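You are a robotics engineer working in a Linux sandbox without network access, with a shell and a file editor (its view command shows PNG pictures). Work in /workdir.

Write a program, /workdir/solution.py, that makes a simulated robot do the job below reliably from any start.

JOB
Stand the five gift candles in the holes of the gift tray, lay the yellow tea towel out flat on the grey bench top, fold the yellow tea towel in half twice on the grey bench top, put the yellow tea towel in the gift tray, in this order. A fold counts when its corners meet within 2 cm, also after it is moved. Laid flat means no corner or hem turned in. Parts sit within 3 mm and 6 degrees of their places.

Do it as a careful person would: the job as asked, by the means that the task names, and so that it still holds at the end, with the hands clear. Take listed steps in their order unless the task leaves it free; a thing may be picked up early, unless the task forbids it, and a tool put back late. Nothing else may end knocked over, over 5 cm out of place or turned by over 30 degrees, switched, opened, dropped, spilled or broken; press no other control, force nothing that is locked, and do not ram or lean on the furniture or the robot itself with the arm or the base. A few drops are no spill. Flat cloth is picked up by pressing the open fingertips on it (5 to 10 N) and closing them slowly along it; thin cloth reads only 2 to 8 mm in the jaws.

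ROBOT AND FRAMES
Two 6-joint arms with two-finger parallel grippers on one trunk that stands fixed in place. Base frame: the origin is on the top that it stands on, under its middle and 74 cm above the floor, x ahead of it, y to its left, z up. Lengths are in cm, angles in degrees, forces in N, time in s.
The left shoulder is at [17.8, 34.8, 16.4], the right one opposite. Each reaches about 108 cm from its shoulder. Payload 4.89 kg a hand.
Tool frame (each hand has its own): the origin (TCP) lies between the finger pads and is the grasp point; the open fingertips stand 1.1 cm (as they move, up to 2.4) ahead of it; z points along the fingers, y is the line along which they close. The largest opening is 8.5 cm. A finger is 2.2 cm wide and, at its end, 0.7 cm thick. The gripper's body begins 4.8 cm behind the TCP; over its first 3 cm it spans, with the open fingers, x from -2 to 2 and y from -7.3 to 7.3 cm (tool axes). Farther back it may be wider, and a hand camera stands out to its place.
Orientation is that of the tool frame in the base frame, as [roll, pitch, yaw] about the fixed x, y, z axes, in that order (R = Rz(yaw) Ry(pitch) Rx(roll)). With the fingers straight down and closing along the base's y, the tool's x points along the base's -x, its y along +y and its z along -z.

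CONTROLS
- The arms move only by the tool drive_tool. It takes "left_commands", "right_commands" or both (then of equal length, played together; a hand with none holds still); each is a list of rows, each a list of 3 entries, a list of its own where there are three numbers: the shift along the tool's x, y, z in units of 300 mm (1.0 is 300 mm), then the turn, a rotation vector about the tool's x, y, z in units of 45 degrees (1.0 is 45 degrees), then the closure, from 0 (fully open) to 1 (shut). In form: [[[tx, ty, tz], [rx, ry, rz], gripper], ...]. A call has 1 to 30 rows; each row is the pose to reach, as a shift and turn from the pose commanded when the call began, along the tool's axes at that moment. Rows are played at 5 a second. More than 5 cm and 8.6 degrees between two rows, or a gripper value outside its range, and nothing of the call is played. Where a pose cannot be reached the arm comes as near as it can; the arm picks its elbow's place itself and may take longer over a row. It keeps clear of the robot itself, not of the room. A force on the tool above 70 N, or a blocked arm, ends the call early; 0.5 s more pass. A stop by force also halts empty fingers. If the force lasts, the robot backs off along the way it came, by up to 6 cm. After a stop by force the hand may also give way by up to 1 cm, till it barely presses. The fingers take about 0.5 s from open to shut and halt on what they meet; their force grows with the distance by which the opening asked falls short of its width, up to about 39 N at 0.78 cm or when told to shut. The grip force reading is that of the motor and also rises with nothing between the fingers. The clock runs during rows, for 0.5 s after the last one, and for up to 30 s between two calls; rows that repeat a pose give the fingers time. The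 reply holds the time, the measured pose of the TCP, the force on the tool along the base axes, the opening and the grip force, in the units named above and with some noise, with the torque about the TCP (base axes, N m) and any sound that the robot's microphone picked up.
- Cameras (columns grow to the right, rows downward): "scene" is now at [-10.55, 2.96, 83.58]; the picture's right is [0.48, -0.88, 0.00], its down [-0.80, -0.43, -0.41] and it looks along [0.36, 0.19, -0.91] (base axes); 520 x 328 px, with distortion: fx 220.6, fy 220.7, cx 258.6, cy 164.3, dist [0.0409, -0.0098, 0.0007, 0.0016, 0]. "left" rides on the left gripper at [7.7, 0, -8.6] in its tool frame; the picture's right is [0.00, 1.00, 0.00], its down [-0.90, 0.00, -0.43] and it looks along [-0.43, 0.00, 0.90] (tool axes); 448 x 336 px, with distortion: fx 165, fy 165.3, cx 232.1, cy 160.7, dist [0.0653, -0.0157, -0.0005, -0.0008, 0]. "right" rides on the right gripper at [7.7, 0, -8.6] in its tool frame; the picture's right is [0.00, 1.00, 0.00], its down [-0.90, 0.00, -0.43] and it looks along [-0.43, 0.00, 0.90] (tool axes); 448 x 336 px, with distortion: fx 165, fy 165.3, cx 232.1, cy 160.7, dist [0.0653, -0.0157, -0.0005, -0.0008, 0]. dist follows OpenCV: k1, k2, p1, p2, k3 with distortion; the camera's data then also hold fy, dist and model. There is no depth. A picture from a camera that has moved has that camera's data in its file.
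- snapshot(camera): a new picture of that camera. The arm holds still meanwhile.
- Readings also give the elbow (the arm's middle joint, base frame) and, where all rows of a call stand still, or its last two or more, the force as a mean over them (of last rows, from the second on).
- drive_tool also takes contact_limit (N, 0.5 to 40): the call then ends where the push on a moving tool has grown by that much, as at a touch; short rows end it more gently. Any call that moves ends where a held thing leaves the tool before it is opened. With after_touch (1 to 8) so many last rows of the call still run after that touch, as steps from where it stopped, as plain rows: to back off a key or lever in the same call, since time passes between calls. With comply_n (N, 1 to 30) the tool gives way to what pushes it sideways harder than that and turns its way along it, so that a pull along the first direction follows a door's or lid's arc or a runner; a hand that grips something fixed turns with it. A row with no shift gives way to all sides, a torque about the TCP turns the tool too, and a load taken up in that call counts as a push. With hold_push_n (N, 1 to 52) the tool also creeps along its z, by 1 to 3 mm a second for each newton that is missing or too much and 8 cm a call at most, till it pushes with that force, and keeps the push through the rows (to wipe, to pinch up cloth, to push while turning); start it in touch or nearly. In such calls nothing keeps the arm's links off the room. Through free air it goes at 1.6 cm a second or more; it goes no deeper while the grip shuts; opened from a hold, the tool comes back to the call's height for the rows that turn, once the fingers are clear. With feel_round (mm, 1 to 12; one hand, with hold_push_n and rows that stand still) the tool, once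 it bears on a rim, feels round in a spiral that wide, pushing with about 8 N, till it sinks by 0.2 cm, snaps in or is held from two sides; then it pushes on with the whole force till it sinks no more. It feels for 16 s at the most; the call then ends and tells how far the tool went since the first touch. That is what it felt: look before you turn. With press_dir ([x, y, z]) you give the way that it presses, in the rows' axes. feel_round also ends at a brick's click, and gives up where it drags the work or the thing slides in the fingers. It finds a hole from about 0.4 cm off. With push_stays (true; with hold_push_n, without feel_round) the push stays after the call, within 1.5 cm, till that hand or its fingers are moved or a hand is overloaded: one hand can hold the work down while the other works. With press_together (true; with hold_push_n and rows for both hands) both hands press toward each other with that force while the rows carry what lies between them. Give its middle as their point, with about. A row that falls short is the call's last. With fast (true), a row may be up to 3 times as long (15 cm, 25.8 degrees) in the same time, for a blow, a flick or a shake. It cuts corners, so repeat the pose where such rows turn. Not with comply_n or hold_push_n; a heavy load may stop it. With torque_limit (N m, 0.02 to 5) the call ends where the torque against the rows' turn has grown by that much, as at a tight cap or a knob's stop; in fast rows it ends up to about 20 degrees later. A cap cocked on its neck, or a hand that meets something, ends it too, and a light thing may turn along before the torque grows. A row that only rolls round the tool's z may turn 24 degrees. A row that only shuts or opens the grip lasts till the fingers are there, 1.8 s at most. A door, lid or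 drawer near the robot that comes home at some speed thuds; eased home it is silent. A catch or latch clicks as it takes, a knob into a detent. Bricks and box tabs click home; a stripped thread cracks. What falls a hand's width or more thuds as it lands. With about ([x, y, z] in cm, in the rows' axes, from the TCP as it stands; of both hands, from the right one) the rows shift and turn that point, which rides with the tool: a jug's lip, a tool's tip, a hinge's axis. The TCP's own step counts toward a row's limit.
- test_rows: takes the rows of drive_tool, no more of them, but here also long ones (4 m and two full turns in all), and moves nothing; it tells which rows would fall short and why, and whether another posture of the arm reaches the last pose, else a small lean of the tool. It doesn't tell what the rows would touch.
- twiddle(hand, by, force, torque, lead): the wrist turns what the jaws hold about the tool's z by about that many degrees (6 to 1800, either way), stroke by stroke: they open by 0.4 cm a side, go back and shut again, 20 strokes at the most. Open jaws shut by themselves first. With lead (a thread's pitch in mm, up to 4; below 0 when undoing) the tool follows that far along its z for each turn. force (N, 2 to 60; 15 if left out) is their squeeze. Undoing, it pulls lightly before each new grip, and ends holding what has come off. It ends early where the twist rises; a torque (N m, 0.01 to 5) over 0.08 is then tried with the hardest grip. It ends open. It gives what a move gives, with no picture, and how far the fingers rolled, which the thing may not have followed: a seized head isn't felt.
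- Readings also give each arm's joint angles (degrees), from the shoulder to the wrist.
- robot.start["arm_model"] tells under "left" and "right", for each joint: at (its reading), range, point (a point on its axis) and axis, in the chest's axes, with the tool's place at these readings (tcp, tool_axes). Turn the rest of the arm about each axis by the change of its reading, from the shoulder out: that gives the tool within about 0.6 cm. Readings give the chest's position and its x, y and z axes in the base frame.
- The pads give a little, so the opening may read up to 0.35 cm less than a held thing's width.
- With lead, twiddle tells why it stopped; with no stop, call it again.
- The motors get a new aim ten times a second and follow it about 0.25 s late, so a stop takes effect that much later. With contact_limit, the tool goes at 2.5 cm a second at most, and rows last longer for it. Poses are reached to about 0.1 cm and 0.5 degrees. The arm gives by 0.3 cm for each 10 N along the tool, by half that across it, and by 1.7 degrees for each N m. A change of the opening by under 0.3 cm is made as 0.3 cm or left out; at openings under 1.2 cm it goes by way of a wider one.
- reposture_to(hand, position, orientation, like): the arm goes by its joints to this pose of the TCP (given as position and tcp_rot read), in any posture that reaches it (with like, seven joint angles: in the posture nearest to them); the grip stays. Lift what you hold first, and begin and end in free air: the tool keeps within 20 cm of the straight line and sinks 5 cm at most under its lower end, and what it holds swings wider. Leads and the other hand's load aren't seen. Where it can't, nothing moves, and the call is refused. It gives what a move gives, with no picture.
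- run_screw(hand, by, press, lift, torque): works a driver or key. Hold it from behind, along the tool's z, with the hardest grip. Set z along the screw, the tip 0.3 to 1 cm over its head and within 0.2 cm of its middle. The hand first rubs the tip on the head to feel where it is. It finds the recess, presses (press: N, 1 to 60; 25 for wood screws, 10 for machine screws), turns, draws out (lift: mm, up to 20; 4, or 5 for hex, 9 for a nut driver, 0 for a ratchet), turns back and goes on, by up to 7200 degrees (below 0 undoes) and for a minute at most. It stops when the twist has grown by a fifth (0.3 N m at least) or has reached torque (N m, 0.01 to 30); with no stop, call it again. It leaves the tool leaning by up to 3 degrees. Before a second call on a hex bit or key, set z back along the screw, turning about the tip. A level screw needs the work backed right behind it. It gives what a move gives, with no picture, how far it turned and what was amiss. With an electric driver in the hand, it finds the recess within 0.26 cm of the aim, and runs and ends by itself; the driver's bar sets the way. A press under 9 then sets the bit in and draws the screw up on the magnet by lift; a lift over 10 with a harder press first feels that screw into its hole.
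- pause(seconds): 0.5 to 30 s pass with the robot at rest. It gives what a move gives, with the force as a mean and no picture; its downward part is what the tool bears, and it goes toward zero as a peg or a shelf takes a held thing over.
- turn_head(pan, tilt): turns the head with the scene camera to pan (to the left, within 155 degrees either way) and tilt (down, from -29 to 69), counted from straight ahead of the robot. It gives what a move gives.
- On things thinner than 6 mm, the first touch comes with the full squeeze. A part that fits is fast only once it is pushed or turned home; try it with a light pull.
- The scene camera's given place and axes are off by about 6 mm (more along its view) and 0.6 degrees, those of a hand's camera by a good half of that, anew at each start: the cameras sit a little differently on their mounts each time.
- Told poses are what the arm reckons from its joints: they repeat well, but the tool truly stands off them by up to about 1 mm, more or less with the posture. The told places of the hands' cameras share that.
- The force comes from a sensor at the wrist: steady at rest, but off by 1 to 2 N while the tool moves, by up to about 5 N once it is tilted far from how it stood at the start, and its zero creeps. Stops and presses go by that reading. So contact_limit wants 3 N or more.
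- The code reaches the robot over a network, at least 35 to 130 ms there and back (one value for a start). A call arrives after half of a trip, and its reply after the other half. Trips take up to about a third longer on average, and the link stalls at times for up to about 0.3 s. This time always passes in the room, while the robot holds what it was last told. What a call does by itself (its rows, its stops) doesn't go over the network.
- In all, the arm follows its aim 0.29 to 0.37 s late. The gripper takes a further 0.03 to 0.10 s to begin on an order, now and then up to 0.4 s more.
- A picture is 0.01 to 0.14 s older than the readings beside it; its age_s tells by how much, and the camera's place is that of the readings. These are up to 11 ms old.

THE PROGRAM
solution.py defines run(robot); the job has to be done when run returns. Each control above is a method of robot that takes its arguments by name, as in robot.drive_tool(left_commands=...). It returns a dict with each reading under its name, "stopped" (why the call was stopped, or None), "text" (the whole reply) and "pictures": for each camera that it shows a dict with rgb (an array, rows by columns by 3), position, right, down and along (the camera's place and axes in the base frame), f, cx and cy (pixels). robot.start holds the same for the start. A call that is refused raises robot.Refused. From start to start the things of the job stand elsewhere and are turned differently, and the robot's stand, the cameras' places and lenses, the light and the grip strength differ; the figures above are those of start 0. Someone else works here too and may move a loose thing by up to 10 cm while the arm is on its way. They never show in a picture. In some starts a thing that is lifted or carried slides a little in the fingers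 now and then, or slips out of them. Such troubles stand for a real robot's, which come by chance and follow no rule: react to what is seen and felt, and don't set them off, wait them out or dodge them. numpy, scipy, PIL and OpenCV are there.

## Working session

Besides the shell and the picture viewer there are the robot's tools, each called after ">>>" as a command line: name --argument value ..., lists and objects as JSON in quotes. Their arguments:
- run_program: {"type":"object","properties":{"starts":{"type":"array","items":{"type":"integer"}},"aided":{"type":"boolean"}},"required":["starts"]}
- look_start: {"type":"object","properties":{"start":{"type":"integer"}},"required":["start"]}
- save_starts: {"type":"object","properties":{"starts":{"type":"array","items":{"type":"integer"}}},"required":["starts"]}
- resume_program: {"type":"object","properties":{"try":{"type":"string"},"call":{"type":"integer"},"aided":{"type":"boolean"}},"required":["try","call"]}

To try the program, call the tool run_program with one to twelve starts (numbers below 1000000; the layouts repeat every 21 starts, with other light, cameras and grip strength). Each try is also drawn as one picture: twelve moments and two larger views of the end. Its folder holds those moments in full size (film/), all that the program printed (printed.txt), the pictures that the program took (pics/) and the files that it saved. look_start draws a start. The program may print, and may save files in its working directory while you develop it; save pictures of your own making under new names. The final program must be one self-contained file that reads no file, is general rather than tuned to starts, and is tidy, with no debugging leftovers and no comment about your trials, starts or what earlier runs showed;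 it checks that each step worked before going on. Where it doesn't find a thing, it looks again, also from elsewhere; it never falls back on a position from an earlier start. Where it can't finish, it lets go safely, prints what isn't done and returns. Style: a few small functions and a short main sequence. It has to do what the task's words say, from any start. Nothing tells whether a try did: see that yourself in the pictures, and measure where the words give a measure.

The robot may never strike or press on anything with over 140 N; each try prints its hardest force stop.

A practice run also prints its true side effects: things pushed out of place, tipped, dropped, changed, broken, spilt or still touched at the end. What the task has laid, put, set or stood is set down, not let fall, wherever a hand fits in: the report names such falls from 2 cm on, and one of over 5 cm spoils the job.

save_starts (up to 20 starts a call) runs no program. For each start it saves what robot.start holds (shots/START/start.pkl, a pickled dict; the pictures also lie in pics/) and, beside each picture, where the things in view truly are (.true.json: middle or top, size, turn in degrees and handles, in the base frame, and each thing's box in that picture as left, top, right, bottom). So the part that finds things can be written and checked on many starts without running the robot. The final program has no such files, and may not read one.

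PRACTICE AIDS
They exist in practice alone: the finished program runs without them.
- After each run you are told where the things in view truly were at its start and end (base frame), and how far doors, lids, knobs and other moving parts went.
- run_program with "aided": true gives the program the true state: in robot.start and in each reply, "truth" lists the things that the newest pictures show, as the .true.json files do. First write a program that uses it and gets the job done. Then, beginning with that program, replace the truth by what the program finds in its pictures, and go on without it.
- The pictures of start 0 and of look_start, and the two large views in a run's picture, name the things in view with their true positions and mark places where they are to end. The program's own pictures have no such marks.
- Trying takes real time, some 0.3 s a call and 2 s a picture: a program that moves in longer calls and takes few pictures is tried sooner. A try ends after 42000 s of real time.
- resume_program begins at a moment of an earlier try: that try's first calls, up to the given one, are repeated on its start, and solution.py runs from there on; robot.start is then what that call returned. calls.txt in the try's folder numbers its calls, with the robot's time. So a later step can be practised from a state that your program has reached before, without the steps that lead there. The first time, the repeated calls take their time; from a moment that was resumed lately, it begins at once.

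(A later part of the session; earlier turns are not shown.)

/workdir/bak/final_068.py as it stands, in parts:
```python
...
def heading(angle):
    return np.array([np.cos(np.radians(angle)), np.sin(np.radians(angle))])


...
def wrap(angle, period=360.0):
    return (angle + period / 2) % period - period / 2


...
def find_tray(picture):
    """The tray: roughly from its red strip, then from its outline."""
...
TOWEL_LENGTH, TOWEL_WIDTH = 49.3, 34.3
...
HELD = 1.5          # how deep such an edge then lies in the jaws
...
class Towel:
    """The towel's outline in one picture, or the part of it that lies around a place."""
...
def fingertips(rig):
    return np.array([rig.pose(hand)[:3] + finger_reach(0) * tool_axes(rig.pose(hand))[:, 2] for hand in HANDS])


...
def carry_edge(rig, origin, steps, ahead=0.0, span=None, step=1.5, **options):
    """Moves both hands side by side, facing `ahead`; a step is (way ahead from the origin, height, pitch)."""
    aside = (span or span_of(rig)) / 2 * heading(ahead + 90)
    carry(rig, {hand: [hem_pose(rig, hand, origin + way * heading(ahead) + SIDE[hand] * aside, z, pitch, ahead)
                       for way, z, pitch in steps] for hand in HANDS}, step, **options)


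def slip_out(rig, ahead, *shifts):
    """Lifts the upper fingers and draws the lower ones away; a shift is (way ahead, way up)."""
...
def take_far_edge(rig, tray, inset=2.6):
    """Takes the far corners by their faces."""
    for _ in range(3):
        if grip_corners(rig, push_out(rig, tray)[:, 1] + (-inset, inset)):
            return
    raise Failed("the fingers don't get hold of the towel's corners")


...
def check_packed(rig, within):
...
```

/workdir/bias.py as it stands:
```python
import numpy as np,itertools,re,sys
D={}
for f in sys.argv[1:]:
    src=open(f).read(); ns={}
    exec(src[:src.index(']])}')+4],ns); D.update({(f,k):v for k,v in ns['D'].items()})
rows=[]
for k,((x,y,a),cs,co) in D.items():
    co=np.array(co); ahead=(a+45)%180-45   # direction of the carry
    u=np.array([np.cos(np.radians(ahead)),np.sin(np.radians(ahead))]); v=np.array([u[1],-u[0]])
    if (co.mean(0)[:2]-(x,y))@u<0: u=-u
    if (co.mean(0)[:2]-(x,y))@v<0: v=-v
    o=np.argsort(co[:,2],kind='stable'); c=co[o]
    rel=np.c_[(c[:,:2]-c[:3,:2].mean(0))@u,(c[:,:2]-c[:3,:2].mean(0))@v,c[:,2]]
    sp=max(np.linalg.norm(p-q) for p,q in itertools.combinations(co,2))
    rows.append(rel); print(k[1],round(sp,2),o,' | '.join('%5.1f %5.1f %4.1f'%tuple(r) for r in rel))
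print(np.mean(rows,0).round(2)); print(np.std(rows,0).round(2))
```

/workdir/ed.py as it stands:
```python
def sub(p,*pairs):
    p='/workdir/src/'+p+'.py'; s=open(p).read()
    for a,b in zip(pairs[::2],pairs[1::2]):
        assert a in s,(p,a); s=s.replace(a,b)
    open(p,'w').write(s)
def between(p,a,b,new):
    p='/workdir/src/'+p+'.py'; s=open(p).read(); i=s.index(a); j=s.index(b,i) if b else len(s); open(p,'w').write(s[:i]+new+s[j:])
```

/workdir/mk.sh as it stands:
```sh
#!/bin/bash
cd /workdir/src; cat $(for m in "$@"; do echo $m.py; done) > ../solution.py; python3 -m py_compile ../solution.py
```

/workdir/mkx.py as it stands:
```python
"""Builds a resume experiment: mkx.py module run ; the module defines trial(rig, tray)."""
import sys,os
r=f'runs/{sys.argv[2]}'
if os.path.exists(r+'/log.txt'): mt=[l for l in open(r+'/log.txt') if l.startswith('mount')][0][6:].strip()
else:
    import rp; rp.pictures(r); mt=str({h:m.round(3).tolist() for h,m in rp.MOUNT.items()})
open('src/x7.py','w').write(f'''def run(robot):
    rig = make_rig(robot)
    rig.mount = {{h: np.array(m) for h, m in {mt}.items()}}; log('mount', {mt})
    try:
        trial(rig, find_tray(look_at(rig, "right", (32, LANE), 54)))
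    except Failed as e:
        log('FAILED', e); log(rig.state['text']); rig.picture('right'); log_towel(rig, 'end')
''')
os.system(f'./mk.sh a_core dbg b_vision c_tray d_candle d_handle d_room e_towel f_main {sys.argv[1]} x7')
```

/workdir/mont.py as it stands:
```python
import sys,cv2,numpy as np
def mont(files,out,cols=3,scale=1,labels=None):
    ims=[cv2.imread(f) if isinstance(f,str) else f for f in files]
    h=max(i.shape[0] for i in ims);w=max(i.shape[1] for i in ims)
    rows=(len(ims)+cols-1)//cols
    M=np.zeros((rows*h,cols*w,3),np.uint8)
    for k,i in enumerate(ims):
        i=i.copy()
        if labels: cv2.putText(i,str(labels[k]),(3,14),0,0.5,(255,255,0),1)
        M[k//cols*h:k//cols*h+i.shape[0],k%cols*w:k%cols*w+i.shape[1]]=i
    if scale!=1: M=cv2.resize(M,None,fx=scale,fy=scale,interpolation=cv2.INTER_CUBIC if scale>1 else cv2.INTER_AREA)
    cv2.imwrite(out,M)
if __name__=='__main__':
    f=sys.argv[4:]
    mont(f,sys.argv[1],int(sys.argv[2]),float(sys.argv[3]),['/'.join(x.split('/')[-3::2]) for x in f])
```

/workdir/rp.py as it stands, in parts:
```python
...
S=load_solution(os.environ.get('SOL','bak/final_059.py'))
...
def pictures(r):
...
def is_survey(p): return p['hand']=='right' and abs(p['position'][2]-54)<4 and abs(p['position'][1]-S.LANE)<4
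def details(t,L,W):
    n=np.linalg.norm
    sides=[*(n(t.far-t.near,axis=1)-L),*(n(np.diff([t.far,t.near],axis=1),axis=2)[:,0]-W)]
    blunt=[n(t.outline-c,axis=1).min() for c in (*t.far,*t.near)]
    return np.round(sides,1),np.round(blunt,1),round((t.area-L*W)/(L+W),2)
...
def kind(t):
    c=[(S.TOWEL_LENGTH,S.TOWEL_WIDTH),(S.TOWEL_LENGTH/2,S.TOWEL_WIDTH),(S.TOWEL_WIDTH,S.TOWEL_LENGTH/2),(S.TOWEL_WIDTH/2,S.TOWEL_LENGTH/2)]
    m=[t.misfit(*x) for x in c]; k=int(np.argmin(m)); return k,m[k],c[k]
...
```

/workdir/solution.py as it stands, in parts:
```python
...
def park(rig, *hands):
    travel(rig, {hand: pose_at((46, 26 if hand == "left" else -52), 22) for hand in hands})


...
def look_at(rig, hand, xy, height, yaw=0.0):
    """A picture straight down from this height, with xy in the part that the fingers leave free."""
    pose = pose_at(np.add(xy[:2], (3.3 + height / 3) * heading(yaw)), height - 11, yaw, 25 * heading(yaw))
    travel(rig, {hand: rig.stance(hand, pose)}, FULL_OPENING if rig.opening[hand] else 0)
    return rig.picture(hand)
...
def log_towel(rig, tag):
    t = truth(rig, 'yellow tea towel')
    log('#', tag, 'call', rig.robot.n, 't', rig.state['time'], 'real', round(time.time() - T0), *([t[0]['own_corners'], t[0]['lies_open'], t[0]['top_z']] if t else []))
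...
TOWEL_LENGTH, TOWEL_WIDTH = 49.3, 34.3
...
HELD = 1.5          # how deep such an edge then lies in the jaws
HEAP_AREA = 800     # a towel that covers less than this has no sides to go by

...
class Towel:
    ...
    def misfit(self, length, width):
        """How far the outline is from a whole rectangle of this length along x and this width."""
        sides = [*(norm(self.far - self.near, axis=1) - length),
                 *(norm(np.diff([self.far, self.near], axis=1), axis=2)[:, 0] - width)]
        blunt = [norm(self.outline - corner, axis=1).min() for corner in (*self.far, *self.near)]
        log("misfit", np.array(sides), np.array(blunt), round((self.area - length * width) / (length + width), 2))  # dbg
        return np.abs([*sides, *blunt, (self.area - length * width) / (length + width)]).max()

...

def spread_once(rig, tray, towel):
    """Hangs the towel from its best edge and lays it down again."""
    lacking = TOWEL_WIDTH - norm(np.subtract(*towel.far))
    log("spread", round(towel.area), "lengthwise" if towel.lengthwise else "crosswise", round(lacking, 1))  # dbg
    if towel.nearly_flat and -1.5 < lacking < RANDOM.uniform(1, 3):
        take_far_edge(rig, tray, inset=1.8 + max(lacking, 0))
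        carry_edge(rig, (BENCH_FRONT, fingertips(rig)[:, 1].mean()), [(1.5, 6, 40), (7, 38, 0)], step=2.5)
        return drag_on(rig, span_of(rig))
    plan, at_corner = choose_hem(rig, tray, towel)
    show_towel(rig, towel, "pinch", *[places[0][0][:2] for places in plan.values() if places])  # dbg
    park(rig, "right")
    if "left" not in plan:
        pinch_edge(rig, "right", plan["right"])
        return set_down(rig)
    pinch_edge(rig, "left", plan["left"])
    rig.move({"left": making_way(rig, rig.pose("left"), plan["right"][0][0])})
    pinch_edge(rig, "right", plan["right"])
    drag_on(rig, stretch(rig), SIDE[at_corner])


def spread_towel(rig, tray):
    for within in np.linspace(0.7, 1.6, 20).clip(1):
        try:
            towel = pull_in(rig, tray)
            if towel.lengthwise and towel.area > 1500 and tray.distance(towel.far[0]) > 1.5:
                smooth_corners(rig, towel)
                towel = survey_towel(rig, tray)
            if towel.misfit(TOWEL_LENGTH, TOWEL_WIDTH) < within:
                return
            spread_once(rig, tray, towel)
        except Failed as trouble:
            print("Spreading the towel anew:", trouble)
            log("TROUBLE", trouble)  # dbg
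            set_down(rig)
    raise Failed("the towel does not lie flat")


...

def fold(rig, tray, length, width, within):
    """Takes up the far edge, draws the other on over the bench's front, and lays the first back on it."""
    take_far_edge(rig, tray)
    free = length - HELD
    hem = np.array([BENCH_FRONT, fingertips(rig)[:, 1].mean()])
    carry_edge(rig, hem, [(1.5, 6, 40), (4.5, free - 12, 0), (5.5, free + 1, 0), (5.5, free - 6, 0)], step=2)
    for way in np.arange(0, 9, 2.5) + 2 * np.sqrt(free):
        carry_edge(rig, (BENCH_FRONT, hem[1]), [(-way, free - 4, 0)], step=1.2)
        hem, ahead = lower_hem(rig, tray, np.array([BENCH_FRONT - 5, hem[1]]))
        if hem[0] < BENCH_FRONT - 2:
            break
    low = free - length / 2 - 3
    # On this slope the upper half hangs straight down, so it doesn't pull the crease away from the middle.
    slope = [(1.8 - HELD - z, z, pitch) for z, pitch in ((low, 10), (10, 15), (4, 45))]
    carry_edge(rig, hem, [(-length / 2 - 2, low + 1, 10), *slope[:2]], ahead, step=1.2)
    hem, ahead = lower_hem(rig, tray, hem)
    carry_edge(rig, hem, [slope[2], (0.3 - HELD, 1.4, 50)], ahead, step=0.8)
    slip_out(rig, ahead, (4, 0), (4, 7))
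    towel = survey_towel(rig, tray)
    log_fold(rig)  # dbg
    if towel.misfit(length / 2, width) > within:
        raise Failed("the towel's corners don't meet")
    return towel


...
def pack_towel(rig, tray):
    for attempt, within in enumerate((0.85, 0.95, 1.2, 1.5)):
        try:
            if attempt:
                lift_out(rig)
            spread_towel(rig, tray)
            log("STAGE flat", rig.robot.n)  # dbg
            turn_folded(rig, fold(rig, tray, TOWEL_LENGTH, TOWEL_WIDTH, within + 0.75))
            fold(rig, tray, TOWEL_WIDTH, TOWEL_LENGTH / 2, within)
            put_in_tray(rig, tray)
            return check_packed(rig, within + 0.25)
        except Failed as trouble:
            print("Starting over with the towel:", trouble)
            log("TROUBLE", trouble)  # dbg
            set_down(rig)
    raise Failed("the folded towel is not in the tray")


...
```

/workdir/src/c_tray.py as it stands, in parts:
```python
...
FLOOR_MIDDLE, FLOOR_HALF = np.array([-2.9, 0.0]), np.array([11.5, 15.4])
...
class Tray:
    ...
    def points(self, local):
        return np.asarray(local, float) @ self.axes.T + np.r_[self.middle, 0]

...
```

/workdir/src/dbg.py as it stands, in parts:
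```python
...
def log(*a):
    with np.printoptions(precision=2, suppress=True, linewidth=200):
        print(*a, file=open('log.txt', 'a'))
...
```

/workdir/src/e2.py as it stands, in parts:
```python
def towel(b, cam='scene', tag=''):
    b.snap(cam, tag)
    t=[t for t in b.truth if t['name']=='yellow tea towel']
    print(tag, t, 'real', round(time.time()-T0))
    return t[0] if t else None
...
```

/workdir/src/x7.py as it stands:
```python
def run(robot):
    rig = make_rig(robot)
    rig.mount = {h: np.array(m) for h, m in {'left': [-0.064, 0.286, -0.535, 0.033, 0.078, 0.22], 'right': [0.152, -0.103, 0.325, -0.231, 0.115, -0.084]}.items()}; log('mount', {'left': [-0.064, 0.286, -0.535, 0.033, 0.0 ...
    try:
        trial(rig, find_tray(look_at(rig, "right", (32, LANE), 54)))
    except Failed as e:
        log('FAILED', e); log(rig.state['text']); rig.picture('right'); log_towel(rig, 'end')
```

```bash
cd /workdir; cat > stg.py <<'E'
import re,sys,glob,numpy as np,ast
for r in sorted(sum((glob.glob('runs/'+g) for g in sys.argv[1:]),[])):
    L=open(r+'/log.txt').read().split('\n')
    i=max([k for k,l in enumerate(L) if l.startswith('STAGE flat')] or [0])
    out=[];stage=0;last=None
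    prev=[l for l in L[:i] if l.startswith('# survey')]
    P=lambda l:np.array(ast.literal_eval(l[l.index('[['):l.index(']]')+2]))
    flat=P(prev[-1]) if prev else None
    if flat is None: continue
    FL=np.argmax(flat[:,0]+flat[:,1]);NL=np.argmax(-flat[:,0]+flat[:,1]);FR=np.argmax(flat[:,0]-flat[:,1]);NR=np.argmax(-flat[:,0]-flat[:,1])
    print(r,'flat z FL,FR',flat[FL,2],flat[FR,2])
    for l in L[i:]:
        if l.startswith('#') and '[[' in l:
            c=P(l); tag=l.split()[1]
            if tag in('survey','shut','slip_out'):
                d=c[FL]-c[NL]; e=c[NL]-c[NR]; f=c[FR]-c[NR]
                s='%s(%.1f %.1f %.1f)'%(tag[:2],*d) if np.linalg.norm(d)<6 else None
                if s and np.linalg.norm(e)<6: s+='[%.1f %.1f %.1f]'%tuple(e)
                if s and (not out or out[-1]!=s): out.append(s)
        if l.startswith('STAGE fold'): out.append('\n   ')
    print('   ',' '.join(out))
E
python3 stg.py '058_*'
```

```text
runs/058_start127 flat z FL,FR 0.1 0.2
    sl(-1.0 0.3 1.4) sl(-0.7 0.4 0.1) su(-0.7 0.4 0.1) 
    su(0.3 0.8 0.1) su(0.4 0.8 0.1) sh(0.4 1.0 0.4) sl(-0.1 0.8 0.9)[-0.6 0.4 1.5] sl(0.2 0.6 0.3)[-0.3 0.2 0.1] su(0.2 0.6 0.3)[-0.3 0.2 0.1] 
    su(0.2 0.6 0.3)[-0.3 0.2 0.1] su(0.1 0.6 0.2)[-0.2 0.2 0.2] sh(0.2 0.6 0.2)[-0.3 0.1 0.0] sl(0.6 0.4 0.1)[0.3 0.2 -0.1] sl(0.6 0.4 0.3)[0.2 0.4 0.1] 
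   
runs/058_start130 flat z FL,FR 0.1 0.1
    sl(-1.0 -0.4 2.2) sl(-0.3 -0.2 0.2) su(-0.3 -0.2 0.2) 
    su(-0.2 0.2 0.2) su(-0.1 0.2 0.3) sh(-0.1 0.2 0.0) sl(-0.3 0.1 0.0)[-0.3 0.6 2.0] sl(-0.4 0.1 0.2)[0.3 0.4 0.1] su(-0.4 0.1 0.2)[0.3 0.4 0.1] 
    su(-0.4 0.1 0.2)[0.3 0.4 0.1] su(-0.4 0.1 0.3)[0.4 0.5 0.1] sh(-0.3 0.0 -0.1)[0.2 0.4 0.2] sl(0.1 0.3 -0.2)[0.3 0.1 0.2] sl(0.2 0.7 0.2)[0.3 0.1 0.1] 
   
runs/058_start133 flat z FL,FR 0.1 0.1
    sl(-0.3 0.3 0.5) sl(-0.1 0.0 0.2) su(-0.1 0.0 0.2) 
    su(0.0 0.1 0.2) su(-0.1 0.2 0.2) sh(0.2 0.1 0.2) sl(0.0 0.0 0.2)[-0.7 0.5 2.1] sl(-0.2 0.1 0.1)[0.3 0.3 0.3] su(-0.2 0.1 0.1)[0.3 0.3 0.3] 
    su(-0.2 0.1 0.1)[0.3 0.3 0.3] su(-0.2 0.1 0.1)[0.3 0.4 0.3] sh(-0.1 0.1 0.0)[0.2 0.4 0.3] sl(0.1 0.2 0.0)[0.5 0.5 0.5] sl(0.1 0.5 0.1)[0.3 0.1 0.5] 
   
runs/058_start135 flat z FL,FR 0.2 0.1
    sl(-1.0 0.3 1.6) sl(-0.4 0.3 0.3) su(-0.4 0.3 0.3) 
    su(0.3 0.5 0.3) su(0.4 0.5 0.3) sh(0.4 0.6 0.3) sl(0.0 0.4 0.2)[-0.5 0.6 1.9] sl(-0.1 0.3 0.3)[0.0 0.5 0.1] su(-0.1 0.3 0.3)[0.0 0.5 0.1] 
    su(-0.1 0.3 0.3)[0.0 0.5 0.1] su(-0.1 0.3 0.4)[0.0 0.4 0.2] sh(-0.1 0.3 0.1)[0.1 0.5 0.1] sl(-0.2 0.2 0.0)[-0.2 0.4 0.0] sl(-0.4 0.2 0.4)[-0.5 0.3 0.2] 
   
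runs/058_start136 flat z FL,FR 0.1 0.1
    sl(0.1 -0.5 1.7) sl(0.4 -0.2 0.1) su(0.4 -0.2 0.1) 
    su(-0.3 -0.3 0.1) su(-0.2 -0.4 0.1) sh(-0.1 -0.4 0.0) sl(-0.4 -0.4 -0.2)[-0.5 0.6 1.8] sl(-0.7 -0.4 0.1)[0.1 0.4 0.2] su(-0.7 -0.4 0.1)[0.1 0.4 0.2] 
    su(-0.7 -0.4 0.1)[0.1 0.4 0.2] su(-0.6 -0.5 0.1)[0.0 0.4 0.2] sh(-0.6 -0.6 -0.2)[0.1 0.4 0.1] sl(-0.2 -0.6 -0.4)[-0.2 0.3 0.0] sl(-0.9 -0.5 0.1)[-0.4 0.2 0.1] 
   
runs/058_start137 flat z FL,FR 0.1 0.1
    sl(-1.6 0.2 1.3) sl(-1.2 0.2 0.2) su(-1.2 0.2 0.2) 
    su(0.1 1.3 0.2) su(0.2 1.3 0.1) sh(0.2 1.5 0.2) sl(-0.1 1.3 0.2)[-1.3 -0.1 1.9] sl(-0.1 1.3 0.1)[-0.8 -0.3 0.4] su(-0.1 1.3 0.1)[-0.8 -0.3 0.4] 
    su(-0.1 1.3 0.1)[-0.8 -0.3 0.4] su(-0.2 1.3 0.1)[-0.8 -0.4 0.4] sh(-0.2 1.2 0.0)[-0.6 -0.4 -0.3] sl(-0.2 1.1 -0.3)[-0.8 -0.5 -0.2] sl(-0.5 1.1 0.0)[-1.0 -0.4 0.4] 
   
runs/058_start138 flat z FL,FR 0.1 0.1
    sl(-1.3 -0.5 0.9) sl(-0.9 -0.4 0.2) su(-0.9 -0.4 0.2) 
    su(-0.4 1.0 0.2) su(-0.2 1.0 0.2) sh(-0.1 1.1 0.0) sl(-0.5 0.9 -0.2)[-2.5 -1.0 2.3] sl(-0.7 0.9 0.2)[-1.7 -1.1 0.3] su(-0.7 0.9 0.2)[-1.7 -1.1 0.3] 
    su(-0.7 0.9 0.2)[-1.7 -1.1 0.3] su(-0.6 1.2 0.2)[-1.5 -1.0 1.0] sh(-0.4 1.0 0.0)[-1.5 -1.1 -0.8] 
   
runs/058_start140 flat z FL,FR 0.2 0.1
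    sl(-1.0 0.1 1.1) sl(-0.4 0.1 0.1) su(-0.4 0.1 0.1) 
    su(0.0 0.5 0.1) su(0.1 0.4 0.1) sh(0.2 0.6 0.2) sl(-0.1 0.5 0.1)[-0.6 0.0 2.1] sl(-0.1 0.4 0.3)[0.1 -0.1 0.3] su(-0.1 0.4 0.3)[0.1 -0.1 0.3] 
    su(-0.1 0.4 0.3)[0.1 -0.1 0.3] su(-0.1 0.5 0.3)[0.1 -0.1 0.3] sh(-0.1 0.4 0.0)[0.1 -0.1 0.2] sl(0.3 0.4 -0.1)[0.1 0.3 0.4] sl(0.2 0.5 0.2)[0.2 0.0 0.4] 
   
runs/058_start143 flat z FL,FR 0.6 0.4
    sl(-1.0 -0.5 2.5) sl(0.1 -0.6 0.5) su(0.1 -0.6 0.5) 
    su(-0.5 -0.1 0.5) su(-0.1 0.1 1.4) sh(-0.2 0.1 0.0) sl(-0.9 0.2 0.3)[0.0 0.4 2.1] sl(-0.6 0.2 0.9)[0.4 0.2 0.0] su(-0.6 0.2 0.9)[0.4 0.2 0.0] 
    su(-0.6 0.2 0.9)[0.4 0.2 0.0] su(-0.5 0.2 1.3)[0.3 0.2 -0.1] sh(-0.6 0.2 -0.2)[0.4 0.2 0.4] sl(0.1 1.0 -0.1)[0.5 -0.2 0.4] sl(0.1 1.4 0.9)[0.3 -0.1 0.1] 
   
runs/058_start144 flat z FL,FR 0.1 0.1
    sl(-0.2 -0.1 1.9) sl(0.2 -0.2 0.1) su(0.2 -0.2 0.1) 
    su(-0.1 -0.1 0.1) su(0.1 0.0 0.2) sh(0.2 0.1 0.2) sl(0.1 0.0 0.2)[-0.3 0.6 2.0] sl(0.0 0.0 0.2)[0.3 0.4 0.2] su(0.0 0.0 0.2)[0.3 0.4 0.2] 
    su(0.0 0.0 0.2)[0.3 0.4 0.2] su(-0.1 0.0 0.1)[0.3 0.4 0.2] sh(-0.1 0.0 0.1)[0.4 0.4 0.3] sl(-0.1 0.2 0.1)[0.6 0.1 0.4] sl(-0.1 0.3 0.1)[0.4 0.1 0.3] 
   
runs/058_start146 flat z FL,FR 1.3 0.1
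    sl(-1.5 0.1 1.6) sl(-0.9 0.0 0.9) su(-0.9 0.0 0.9) 
    su(0.0 1.0 0.9) su(0.1 1.0 0.6) sh(0.1 1.0 0.2) sl(-0.1 1.0 0.6)[-0.3 0.5 2.1] sl(-0.1 0.8 0.5)[0.4 0.5 0.5] su(-0.1 0.8 0.5)[0.4 0.5 0.5] 
    su(-0.1 0.8 0.5)[0.4 0.5 0.5] su(0.0 1.0 0.5)[0.4 0.4 0.6] sh(0.0 0.9 0.1)[0.3 0.3 0.4] sl(0.8 0.3 -0.1)[0.7 0.5 0.7] sl(0.9 0.4 0.8)[0.6 -0.2 0.4] 
   
```

```bash
cd /workdir; cat >> bias.py <<'E'
R=np.array(rows)
def spreads(R): return np.linalg.norm(R[:,:,None]-R[:,None],axis=-1).max((1,2))
for name,w in (('pair',[0,0,1,1]),('top',[0,0,0,1])):
    for d in (0,.2,.3,.4,.5,.6,.8,1):
        Q=R.copy(); Q[:,:,0]+=d*np.array(w); s=np.sort(spreads(Q))[::-1]; print(name,d,s[:9].round(2),s.mean().round(2))
E
python3 bias.py m59.py m67.py m68.py | tail -16
```

```text
pair 0 [2.22 2.2  2.   1.96 1.75 1.75 1.71 1.69 1.62] 1.22
pair 0.2 [2.24 2.06 1.87 1.81 1.74 1.69 1.62 1.59 1.52] 1.14
pair 0.3 [2.3  1.98 1.81 1.8  1.76 1.66 1.62 1.52 1.44] 1.13
pair 0.4 [2.36 1.9  1.8  1.79 1.75 1.64 1.62 1.45 1.36] 1.13
pair 0.5 [2.42 1.83 1.82 1.8  1.69 1.63 1.62 1.39 1.31] 1.14
pair 0.6 [2.49 1.86 1.8  1.75 1.64 1.62 1.62 1.39 1.38] 1.16
pair 0.8 [2.62 1.95 1.8  1.74 1.62 1.61 1.56 1.56 1.56] 1.24
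pair 1 [2.77 2.06 1.89 1.8  1.74 1.74 1.69 1.62 1.61] 1.34
top 0 [2.22 2.2  2.   1.96 1.75 1.75 1.71 1.69 1.62] 1.22
top 0.2 [2.36 2.06 1.87 1.81 1.74 1.69 1.59 1.52 1.43] 1.13
top 0.3 [2.44 1.98 1.81 1.76 1.73 1.66 1.52 1.44 1.33] 1.1
top 0.4 [2.52 1.9  1.79 1.75 1.66 1.64 1.45 1.36 1.25] 1.09
top 0.5 [2.6  1.83 1.82 1.69 1.63 1.59 1.39 1.34 1.31] 1.08
top 0.6 [2.69 1.86 1.75 1.64 1.62 1.52 1.44 1.37 1.33] 1.08
top 0.8 [2.86 1.95 1.64 1.63 1.61 1.56 1.51 1.41 1.4 ] 1.1
top 1 [3.03 2.06 1.83 1.66 1.65 1.56 1.49 1.49 1.43] 1.15
```

```bash
cd /workdir; sed -n 1,60p src/c_tray.py | grep -n "FLOOR\|TRAY_HALF\|HOLES" ; cat > src/y7.py <<'E'
def put_in_tray(rig, tray):
    take_far_edge(rig, tray)
    length = TOWEL_WIDTH / 2 - HELD
    ahead = wrap(tray.yaw + 45, 180) - 45
    landing = tray.points([*FLOOR_MIDDLE, 0])[:2] - 10 * heading(ahead)
    carry_edge(rig, fingertips(rig).mean(0)[:2], [(0, 6, 40), (-8, length + 8, 30)], step=2)
    carry_edge(rig, (42, 3), [(0, length + 8, 30)], ahead / 2)
    touch_down = (2, length + 8, 45), (1, length + 2.2, 45), (0, length + 1.7, 45), (0.7, length, 45)
    lay_taut = (6.7, length - 3.7, 45), (length - 2.7, 6.5, 50), (length + 0.3, 2.4, 56)
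    carry_edge(rig, landing, touch_down + lay_taut, ahead)
    slip_out(rig, ahead, (2, 1.3), (2.5, 9))
def trial(rig, tray):
    log('tray', tray.middle, tray.yaw)
    put_in_tray(rig, tray); check_packed(rig, 1.1)
E
SOL=bak/final_068.py python3 mkx.py y7 069_start269; grep '^   \. 2[4-9]' runs/069_start269/log.txt
```

```text
5:TRAY_HALF, TRAY_HEIGHT, TRAY_FLOOR = np.array([15.0, 16.0]), 3.0, 0.5
6:FLOOR_MIDDLE, FLOOR_HALF = np.array([-2.9, 0.0]), np.array([11.5, 15.4])
8:HOLES = np.array([[11.5, 6.2 * k, 2.0] for k in range(-2, 3)])    # rims, in the tray's own frame
16:        self.holes = self.points(HOLES)
24:    def box(self, middle=0.0, half=TRAY_HALF):
33:        return norm(np.maximum(abs(self.local(points)) - TRAY_HALF, 0), axis=-1)
38:        to_strip = np.maximum(FLOOR_MIDDLE[0] + FLOOR_HALF[0] - local[..., 0], points[..., 2] - HOLES[0, 2])
39:        to_walls = np.maximum((TRAY_HALF - 0.6 - abs(local)).min(-1), points[..., 2] - TRAY_HEIGHT)
40:        return np.maximum(np.minimum.reduce([points[..., 2] - TRAY_FLOOR, to_strip, to_walls]), self.distance(points))
   . 24 t=1513.7 left [  44.04   22.36   15.9    -0.07  -42.3  -180.1 ] F [-0.8, -0.5, 1.3] w 0.4 35.8
   . 24 t=1513.7 right [ 24.06  22.38  15.96  -0.   -42.1    0.  ] F [1.2, 0.0, 0.2] w 0.48 9.6
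   . 25 t=1517.0 left [  43.94   10.06    4.48   -0.14  -26.2  -180.08] F [-0.4, 0.2, 1.1] w 0.4 36.6
   . 25 t=1517.0 right [ 24.07  10.04   4.6    0.32 -26.2    0.25] F [0.1, 0.6, 0.4] w 0.48 9.6
   . 27 t=1518.5 left [  43.96   11.43    5.07   -0.09  -26.1  -179.98] F [-0.3, -0.8, 0.9] w 3.04 0.0
   . 27 t=1518.5 right [ 23.99  11.47   5.17   0.05 -26.1   -0.35] F [-0.2, 0.1, -0.4] w 3.01 0.0
   . 29 t=1520.0 left [  43.93    9.44    6.41   -0.09  -26.1  -179.98] F [-0.7, 0.3, 0.8] w 3.04 0.0
   . 29 t=1520.0 right [ 24.16   9.39   6.52  -0.33 -26.2    0.19] F [0.6, 0.5, -0.6] w 3.01 0.1
```

>>> resume_program --try "068_start269" --call 582 --aided true

```text
start 269: the program ran to its end; ended at 1532 s after 36 calls; force stops 0; side effects: none; picture: runs/073_start269/film.png
truly, at the start (base frame, cm): gift tray middle [30.2, 19.7, 1.5], turned 101.0 degrees; gift candle middle [48.8, 44.6, 3.5], turned 90.0 degrees; gift candle middle [42.0, 44.5, 3.5], turned 90.0 degrees; gift candle middle [35.8, 52.6, 1.9], turned -178.0 degrees; gift candle middle [27.7, 43.7, 3.5], turned 142.0 degrees; gift candle middle [21.6, 44.4, 3.5], turned 90.0 degrees; yellow tea towel middle [32.2, -14.5, 2.0], its own corners [[21.5, -19.4, 0.1], [27.7, -12.0, 0.1], [30.4, 1.8, 0.1], [48.7, -18.0, 0.1]], 24% lying open; grey bench top top [15.7, -10.4, 0.0], turned -90.0 degrees; gift tray top [30.8, 16.8, 0.5], turned 101.0 degrees; tealight pack middle [49.2, -46.8, 1.0], turned 93.0 degrees; green t-shirt middle [15.7, 69.3, 3.6], its own corners (two of the hem, then the upper outer ends) [[23.6, 69.0, 0.3], [16.1, 67.1, 0.2], [13.8, 79.3, 0.1], [21.6, 62.2, 0.3]], the middle of its top edge [6.3, 74.6, 0.2], 18% lying open; birthday candle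 pack middle [41.4, -46.8, 0.9], turned 93.0 degrees; candle board middle [35.2, 44.5, 0.5], turned 90.0 degrees; matchbox middle [33.8, -46.8, 0.8], turned 93.0 degrees; green mailer right inner wall middle [39.5, -58.6, 0.2], turned to 0.0 degrees (shut 90.0, open 0.0); green mailer right wall top middle [39.5, -62.1, 0.2], turned to 0.0 degrees (shut 90.0, open 0.0)
truly, at the end (base frame, cm): gift tray middle [34.0, 19.2, 1.5], turned 90.0 degrees; gift candle middle [40.2, 30.8, 3.1], turned -17.0 degrees; gift candle middle [34.0, 30.7, 3.1], turned 19.0 degrees; gift candle middle [21.5, 30.7, 3.1], turned -133.0 degrees; gift candle middle [46.4, 30.7, 3.1], turned 96.0 degrees; gift candle middle [27.7, 30.6, 3.1], turned 56.0 degrees; yellow tea towel middle [33.7, 17.1, 0.9], its own corners [[22.0, 8.6, 0.9], [21.7, 8.4, 0.7], [22.3, 8.3, 0.6], [22.2, 9.8, 1.8]], 26% lying open; grey bench top top [15.7, -10.4, 0.0], turned -90.0 degrees; gift tray top [34.0, 16.3, 0.5], turned 90.0 degrees; tealight pack middle [49.2, -46.8, 1.0], turned 93.0 degrees; birthday candle pack middle [41.4, -46.8, 0.9], turned 93.0 degrees; green mailer right inner wall middle [39.5, -58.6, 0.2], turned to 0.0 degrees (shut 90.0, open 0.0); green mailer right wall top middle [39.5, -62.1, 0.2], turned to 0.0 degrees (shut 90.0, open 0.0); matchbox middle [33.8, -46.8, 0.8], turned 93.0 degrees; green mailer right front ear middle [48.6, -66.7, 0.2], turned to -0.0 degrees (shut 90.0, open 0.0); green mailer right outer wall middle [39.5, -65.7, 0.2], turned to -0.0 degrees (shut 90.0, open 0.0)
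truly, parts that move: green mailer right inner wall turns from 90 (shut) to 0 (open) degrees: 0 at the start, 0 to 0 on the way, 0 at the end; green mailer right wall top turns from 90 (shut) to 0 (open) degrees: 0 at the start, 0 to 0 on the way, 0 at the end; green mailer right outer wall turns from 90 (shut) to 0 (open) degrees: -0 at the start, -0 to -0 on the way, -0 at the end; green mailer right front ear turns from 90 (shut) to 0 (open) degrees: -0 at the start, -0 to -0 on the way, -0 at the end; green mailer right back ear turns from 90 (shut) to 0 (open) degrees: 0 at the start, 0 to 0 on the way, 0 at the end; green mailer right lid wing turns from 90 (shut) to 0 (open) degrees: 0 at the start, 0 to 0 on the way, 0 at the end; green mailer back wall turns from 90 (shut) to 0 (open) degrees: -0 at the start, -0 to -0 on the way, -0 at the end
```

```bash
cd /workdir; r=$(ls -d runs/* | tail -1); tail -32 $r/log.txt | cut -c1-200
```

```text
   . 19 t=1499.5 right [ 57.63 -23.29   2.82  58.     0.16  90.04] F [-0.7, 0.1, -0.3] w 0.4 40.3
# shut call 20 t 1499.5 real 92 [[57.1, -25.2, 2.5], [56.8, -25.4, 2.3], [57.1, -24.8, 2.3], [56.2, -25.2, 2.1]] 0.25 2.6
widths [0.4, 0.4]
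   . 21 t=1502.9 left [ 48.83  -3.45  25.72  30.3    0.21 -89.6 ] F [0.3, 0.2, 0.5] w 0.4 26.7
   . 21 t=1502.9 right [ 48.74 -23.31  25.65  30.1   -0.29  89.85] F [0.3, 0.0, -2.2] w 0.4 40.9
   . 22 t=1506.6 left [  49.91    9.17   25.74   21.14  -21.01 -135.03] F [-0.1, -0.4, -0.3] w 0.4 26.6
   . 22 t=1506.6 right [ 35.88  -4.87  25.75  21.18 -21.11  45.1 ] F [0.7, -0.7, -1.4] w 0.4 40.8
# carry call 23 t 1506.6 real 134 [[34.3, -5.9, 25.3], [34.1, -6.1, 25.0], [34.7, -5.8, 25.2], [33.9, -5.5, 24.4]] 0.07 25.3
depth [] [1.8 1.6 1.8 0.8]
   . 24 t=1513.4 left [  43.85   22.31   15.95    0.    -45.2  -179.86] F [-0.6, -0.1, 0.9] w 0.4 26.7
   . 24 t=1513.4 right [ 24.08  22.23  15.78   0.08 -44.7    0.24] F [1.2, -0.1, 0.3] w 0.4 40.9
   . 25 t=1516.7 left [  44.      9.27    4.36   -0.26  -54.5  -180.15] F [-6.0, 9.5, 30.2] w 0.4 25.4
   . 25 t=1516.7 right [ 24.1    9.24   4.37   0.25 -54.8    0.5 ] F [0.9, 7.8, 23.2] w 0.4 40.8
# carry call 26 t 1516.7 real 195 [[22.3, 9.7, 4.1], [21.9, 9.9, 3.9], [22.5, 9.7, 3.9], [22.3, 10.6, 3.5]] 0.25 4.1
depth [] [1.9 1.6 1.7 0.8]
   . 27 t=1518.2 left [  44.01    9.9     5.25    0.12  -54.7  -179.75] F [-2.9, -1.4, 13.6] w 2.88 0.1
   . 27 t=1518.2 right [ 24.14   9.92   5.28   0.26 -55.2    0.15] F [0.7, -0.3, 14.1] w 2.85 0.0
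# slip_out call 28 t 1518.2 real 205 [[22.7, 10.2, 4.7], [22.3, 10.1, 4.3], [22.8, 10.0, 4.3], [22.8, 11.5, 4.5]] 0.25 4.7
   . 29 t=1519.8 left [  44.      8.38    6.47    0.78  -56.09 -179.2 ] F [-0.4, -1.0, 0.7] w 2.96 0.1
   . 29 t=1519.8 right [ 24.11   8.31   6.47   0.33 -55.6    0.09] F [0.7, -0.4, 0.2] w 2.96 0.1
# slip_out call 30 t 1519.8 real 214 [[22.0, 8.6, 0.9], [21.7, 8.4, 0.7], [22.3, 8.3, 0.6], [22.2, 9.8, 1.8]] 0.26 2.2
   . 31 t=1521.9 left [  43.99    7.71   14.55    0.33  -54.5  -179.9 ] F [-1.0, -0.9, 0.7] w 2.96 0.0
   . 31 t=1521.9 right [ 24.05   7.63  14.57  -0.01 -54.8    0.36] F [0.8, -0.7, 0.0] w 2.96 0.1
# slip_out call 32 t 1521.9 real 216 [[22.0, 8.6, 0.9], [21.7, 8.4, 0.7], [22.3, 8.3, 0.6], [22.2, 9.8, 1.8]] 0.26 2.2
   . 33 t=1528.7 left [45.95 25.49 21.74 -0.26 -1.48 -6.  ] F [0.2, 0.2, -0.1] w 2.96 0.1
   . 33 t=1528.7 right [ 45.45 -49.99  21.62   0.2   -1.8   -0.1 ] F [0.0, 0.4, -0.6] w 2.96 0.1
   . 34 t=1529.9 left [46.01 26.03 21.9  -0.1   0.2  -0.  ] F [-0.2, 0.9, 0.3] w 2.96 0.0
   . 34 t=1529.9 right [ 46.14 -51.96  21.93   0.2    0.1   -0.1 ] F [0.3, 0.4, -1.1] w 2.96 0.0
   . 35 t=1532.4 left [48.93 19.99 32.99 24.9   0.   -0.  ] F [0.0, 0.2, 0.5] w 8.51 0.1
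  contrast 0.64
STAGE fold 36 [0.4 0.5 0.6 1.5 1.8 1.9] 2.2 [33.7, 17.1, 0.9]
excess [-0.01  0.59] [ -7.82 -12.39] [ 9.78 12.81]
```

```bash
cd /workdir; cat st.py; cat ck.py; SOL=bak/final_068.py python3 ck.py '068_*' 2>&1 | cut -c1-250 | tail -40
```

```text
"""st.py 'runs glob': the last accepted flat / once folded / twice folded surveys of each run -> v/a.png"""
import sys,glob,numpy as np
from rp import *
from multiprocessing import Pool
def one(r):
    ps=[p for p in pictures(r) if is_survey(p)][-9:]; T=[]
    for p in ps:
        t=S.Towel(p,S.find_tray(p)); T.append((p,t,*kind(t)))
    i=max(k for k,x in enumerate(T) if x[2]==1 and x[3]<3)
    j=min(k for k,x in enumerate(T) if k>i and x[2]==3)
    out=[];txt=r[5:]
    for k in (i-2,i,j):
        p,t,kd,m,c=T[k]; out.append((draw(t,False),f"{r[-3:]}:{p['call']} {m:.1f}")); txt+=f" | {p['call']} k{kd} {m:.2f} area {details(t,*c)[2]}"
    return out,txt
if __name__=='__main__':
    R=Pool(2).map(one,sorted(glob.glob('runs/'+sys.argv[1])))
    for _,t in R: print(t)
    A=[x for o,_ in R for x in o]
    mont([a for a,_ in A],'v/a.png',9,0.65,[b for _,b in A])
import sys,glob,numpy as np,cv2
from rp import *
from multiprocessing import Pool
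from scipy import ndimage
def one(r):
    P=pictures(r); ps=[p for p in P if is_survey(p)][-9:]; T=[]
    try:
        for p in ps:
            t=S.Towel(p,S.find_tray(p)); T.append((p,t,*kind(t)))
        i=max(k for k,x in enumerate(T) if x[2]==1 and x[3]<3); j=min(k for k,x in enumerate(T) if k>i and x[2]==3)
    except Exception: return r+' -'
    p=next(p for p in P if p['call']>ps[-1]['call'] and p['hand']=='left' and abs(p['position'][2]-44)<3 and abs(p['position'][1]-20)<3)
    tray=S.find_tray(p); view=S.TopView(p,1.2)
    y=ndimage.binary_opening(S.redness(view.rgb)<-0.4,S.disc(1))&(tray.distance(view.xy)<1)
    ex=np.sort(cv2.minAreaRect(np.float32(tray.local(view.xy[y])))[1])-(S.TOWEL_WIDTH/2,S.TOWEL_LENGTH/2)
    return f"{r[5:]} half {T[i][3]:.2f} turned {T[i+1][3]:.2f} quarter {T[j][3]:.2f} {T[j+1][3]:.2f} packed {ex.round(2)}"
if __name__=='__main__':
    for t in Pool(2).map(one,sorted(sum((glob.glob('runs/'+a) for a in sys.argv[1:]),[]))): print(t)
068_start264 half 0.53 turned 0.72 quarter 0.59 0.58 packed [0.12 0.74]
068_start265 half 0.90 turned 0.70 quarter 0.45 0.55 packed [-0.55  0.55]
068_start266 half 1.11 turned 0.88 quarter 0.45 0.43 packed [0.21 0.19]
068_start267 half 0.50 turned 0.45 quarter 0.46 0.46 packed [-0.44  0.39]
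068_start268 half 0.52 turned 0.71 quarter 0.45 0.58 packed [-0.55  0.35]
068_start269 half 0.57 turned 0.90 quarter 0.45 0.46 packed [0.05 0.59]
068_start270 half 0.89 turned 0.91 quarter 0.67 0.59 packed [0.08 0.64]
068_start271 half 0.51 turned 0.45 quarter 0.45 0.59 packed [0.05 0.55]
068_start272 half 0.66 turned 0.90 quarter 0.61 0.69 packed [-0.55  0.15]
068_start273 half 0.92 turned 0.88 quarter 0.67 0.65 packed [-0.59  0.36]
068_start274 half 0.72 turned 0.54 quarter 0.61 0.51 packed [0.27 0.39]
```

```bash
cd /workdir; cat rp.py; cat > qs.py <<'E'
import sys,glob,numpy as np
from rp import *
from multiprocessing import Pool
def one(r):
    ps=[p for p in pictures(r) if is_survey(p)][-9:]; T=[]
    for p in ps:
        t=S.Towel(p,S.find_tray(p)); T.append((p,t,*kind(t)))
    i=max(k for k,x in enumerate(T) if x[2]==1 and x[3]<3)
    j=min(k for k,x in enumerate(T) if k>i and x[2]==3)
    p,t,kd,m,c=T[j]
    return f"{r[5:]} flat {T[i-2][0]['call']} half {T[i][0]['call']} quarter {p['call']} {m:.2f} {details(t,*c)}"
if __name__=='__main__':
    for t in Pool(2).map(one,sorted(sum((glob.glob('runs/'+a) for a in sys.argv[1:]),[]))): print(t)
E
SOL=bak/final_068.py python3 qs.py '068_*' 067_start212 067_start254 067_start220 067_start260 067_start261| cut -c1-220
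```

```text
"""rp.py run [first last]: replays the towel surveys of an unaided run -> v/a.png"""
import sys,glob,json,cv2,numpy as np
import importlib.util
from mont import mont
def load_solution(path='solution.py'):
    spec=importlib.util.spec_from_file_location('S',path); S=importlib.util.module_from_spec(spec); spec.loader.exec_module(S); return S
import os
S=load_solution(os.environ.get('SOL','bak/final_059.py'))
MOUNT={}
def pictures(r):
    calls=[l.split() for l in open(r+'/calls.txt') if 'snapshot' in l]
    fs=sorted((f for f in glob.glob(r+'/pics/*.png') if '/000_' not in f),key=lambda f:int(f.split('/')[-1].split('_')[0]))
    out=[]
    for c,f in zip(calls,fs):
        j=json.load(open(f[:-3]+'json')); j=j.get('camera',j) if isinstance(j.get('camera'),dict) else j
        p={k:(np.array(v) if isinstance(v,list) else v) for k,v in j.items()}
        p.update(rgb=cv2.imread(f)[:,:,::-1].copy(),hand=f.split('_')[-1][:-4],call=int(c[0]),t=float(c[1]),file=f); out.append(p)
    tray=S.find_tray(out[0]); tray,mount=S.fit_holes(tray,out[:7],range(5),mounts=2)
    MOUNT.update(mount)
    return [S.remounted(p,mount[p['hand']]) for p in out]
def is_survey(p): return p['hand']=='right' and abs(p['position'][2]-54)<4 and abs(p['position'][1]-S.LANE)<4
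def details(t,L,W):
    n=np.linalg.norm
    sides=[*(n(t.far-t.near,axis=1)-L),*(n(np.diff([t.far,t.near],axis=1),axis=2)[:,0]-W)]
    blunt=[n(t.outline-c,axis=1).min() for c in (*t.far,*t.near)]
    return np.round(sides,1),np.round(blunt,1),round((t.area-L*W)/(L+W),2)
def draw(t,outline=True):
    v=t.view; im=v.rgb.copy()
    if outline: cv2.polylines(im,[np.round(v.cells(t.outline)).astype(np.int32)],True,(0,0,255),1)
    return np.ascontiguousarray(im[370:50:-1,420:130:-1,::-1].clip(0,255).astype(np.uint8))
def kind(t):
    c=[(S.TOWEL_LENGTH,S.TOWEL_WIDTH),(S.TOWEL_LENGTH/2,S.TOWEL_WIDTH),(S.TOWEL_WIDTH,S.TOWEL_LENGTH/2),(S.TOWEL_WIDTH/2,S.TOWEL_LENGTH/2)]
    m=[t.misfit(*x) for x in c]; k=int(np.argmin(m)); return k,m[k],c[k]
if __name__=='__main__':
    r=glob.glob('runs/'+sys.argv[1])[0]; a,b=map(int,sys.argv[2:4]) if len(sys.argv)>3 else (0,9999)
    ims=[];ls=[]
    for p in pictures(r):
        if is_survey(p) and a<=p['call']<=b:
            try: t=S.Towel(p,S.find_tray(p))
            except S.Failed as e: print(p['call'],e); continue
            k,m,c=kind(t)
            print(p['call'],p['t'],'area',round(t.area),'kind',k,round(m,2),*(details(t,*c) if m<3 else []),'far',t.far.round(1).tolist())
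            ims.append(draw(t)); ls.append(f"{p['call']} k{k} {m:.1f}")
    mont(ims,'v/a.png',int(sys.argv[4]) if len(sys.argv)>4 else 7,float(sys.argv[5]) if len(sys.argv)>5 else 0.7,ls)
067_start212 flat 339 half 367 quarter 404 0.56 (array([0.5, 0.1, 0.1, 0.6]), array([0.4, 0.3, 0.3, 0.4]), np.float64(0.36))
067_start220 flat 304 half 333 quarter 373 1.00 (array([0.2, 0.5, 0.6, 0.8]), array([0.6, 1. , 0.4, 0.2]), np.float64(0.6))
067_start254 flat 398 half 427 quarter 465 0.72 (array([0.6, 0.5, 0.2, 0.6]), array([0.4, 0.7, 0.2, 0.3]), np.float64(0.57))
067_start260 flat 682 half 710 quarter 750 0.55 (array([0.4, 0.3, 0.1, 0.4]), array([0.6, 0.4, 0. , 0.3]), np.float64(0.44))
067_start261 flat 311 half 340 quarter 379 0.61 (array([0.5, 0.3, 0.2, 0.3]), array([0.4, 0.6, 0.2, 0.2]), np.float64(0.42))
068_start264 flat 457 half 486 quarter 525 0.59 (array([0.3, 0.1, 0.1, 0.6]), array([0.3, 0.4, 0.4, 0.2]), np.float64(0.39))
068_start265 flat 258 half 286 quarter 324 0.45 (array([0.3, 0.5, 0.2, 0.4]), array([0.4, 0.4, 0.2, 0.3]), np.float64(0.37))
068_start266 flat 423 half 454 quarter 494 0.45 (array([0.1, 0.1, 0.2, 0.1]), array([0.4, 0.3, 0.4, 0.3]), np.float64(0.27))
068_start267 flat 284 half 312 quarter 349 0.46 (array([ 0.5,  0.3, -0. ,  0.4]), array([0.4, 0.4, 0.2, 0.4]), np.float64(0.37))
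068_start268 flat 304 half 332 quarter 369 0.45 (array([ 0.3,  0.4, -0.2,  0.4]), array([0.5, 0.4, 0.2, 0.2]), np.float64(0.38))
068_start269 flat 513 half 542 quarter 582 0.45 (array([0.5, 0. , 0.2, 0.4]), array([0.5, 0.5, 0.3, 0.4]), np.float64(0.37))
068_start270 flat 539 half 571 quarter 613 0.67 (array([0.4, 0. , 0.3, 0.5]), array([0.4, 0.5, 0.5, 0.7]), np.float64(0.39))
068_start271 flat 343 half 372 quarter 411 0.45 (array([ 0.3,  0.3, -0. ,  0.4]), array([0.4, 0.5, 0.3, 0.2]), np.float64(0.45))
068_start272 flat 291 half 319 quarter 356 0.61 (array([0.5, 0.5, 0.2, 0.5]), array([0.4, 0.6, 0.3, 0.4]), np.float64(0.49))
068_start273 flat 257 half 285 quarter 325 0.67 (array([ 0.3,  0.7, -0.3,  0.5]), array([0.3, 0.3, 0.2, 0.6]), np.float64(0.33))
068_start274 flat 308 half 336 quarter 373 0.61 (array([0.5, 0.1, 0.1, 0.5]), array([0.6, 0.6, 0.3, 0.2]), np.float64(0.44))
```

```bash
cd /workdir; PYTHONPATH=/workdir python3 - <<'E'
from ed import *
sub('e_towel','''def spread_once(rig, tray, towel):''','''def corner_lift(rig, tray, towel):
    """About how high the far left corner stands, which ends on top of the folds: from beyond it, it then looks blunt."""
    outline = Towel(look_at(rig, "left", towel.far[0] + 8 * heading(45), 16, 45), tray, towel.far[0]).outline
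    log_towel(rig, "lift")  # dbg
    park(rig, "left")
    along, tip, across = (max(outline @ heading(towel.skew + turn)) for turn in (0, 45, 90))
    log("LIFT", round((along + across) / np.sqrt(2) - tip, 2))  # dbg
    return (along + across) / np.sqrt(2) - tip


def spread_once(rig, tray, towel):''',
'''            if towel.misfit(TOWEL_LENGTH, TOWEL_WIDTH) < within:
''','''            if towel.misfit(TOWEL_LENGTH, TOWEL_WIDTH) < within and corner_lift(rig, tray, towel) < within - 0.4:
''',
'''def fold(rig, tray, length, width, within):
    """Takes up the far edge, draws the other on over the bench's front, and lays the first back on it."""''',
'''def fold(rig, tray, length, width, within, beyond=0.0):
    """Takes up the far edge, draws the other on over the bench's front, and lays the first back on it, or `beyond` it."""''',
'''(1.8 - HELD - z, z, pitch)''','''(1.8 + beyond - HELD - z, z, pitch)''',
'''(0.3 - HELD, 1.4, 50)''','''(0.3 + beyond - HELD, 1.4, 50)''',
'''towel.misfit(length / 2, width) > within''','''towel.misfit((length + beyond) / 2, width) > within''',
'''            fold(rig, tray, TOWEL_WIDTH, TOWEL_LENGTH / 2, within)
''','''            fold(rig, tray, TOWEL_WIDTH, TOWEL_LENGTH / 2, within, CREEP)
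''',
'''HEAP_AREA = 800 ''','''CREEP = 0.4         # how far the top layer of the folded towel creeps back as it is bent in carrying
HEAP_AREA = 800 ''')
E
cat > src/y8.py <<'E'
def trial(rig, tray):
    log('tray', tray.middle, tray.yaw)
    pack_towel(rig, tray)
E
SOL=bak/final_068.py python3 mkx.py y8 069_start269; grep -n "CREEP" solution.py
```

```text
917:CREEP = 0.4         # how far the top layer of the folded towel creeps back as it is bent in carrying
1431:            fold(rig, tray, TOWEL_WIDTH, TOWEL_LENGTH / 2, within, CREEP)
```

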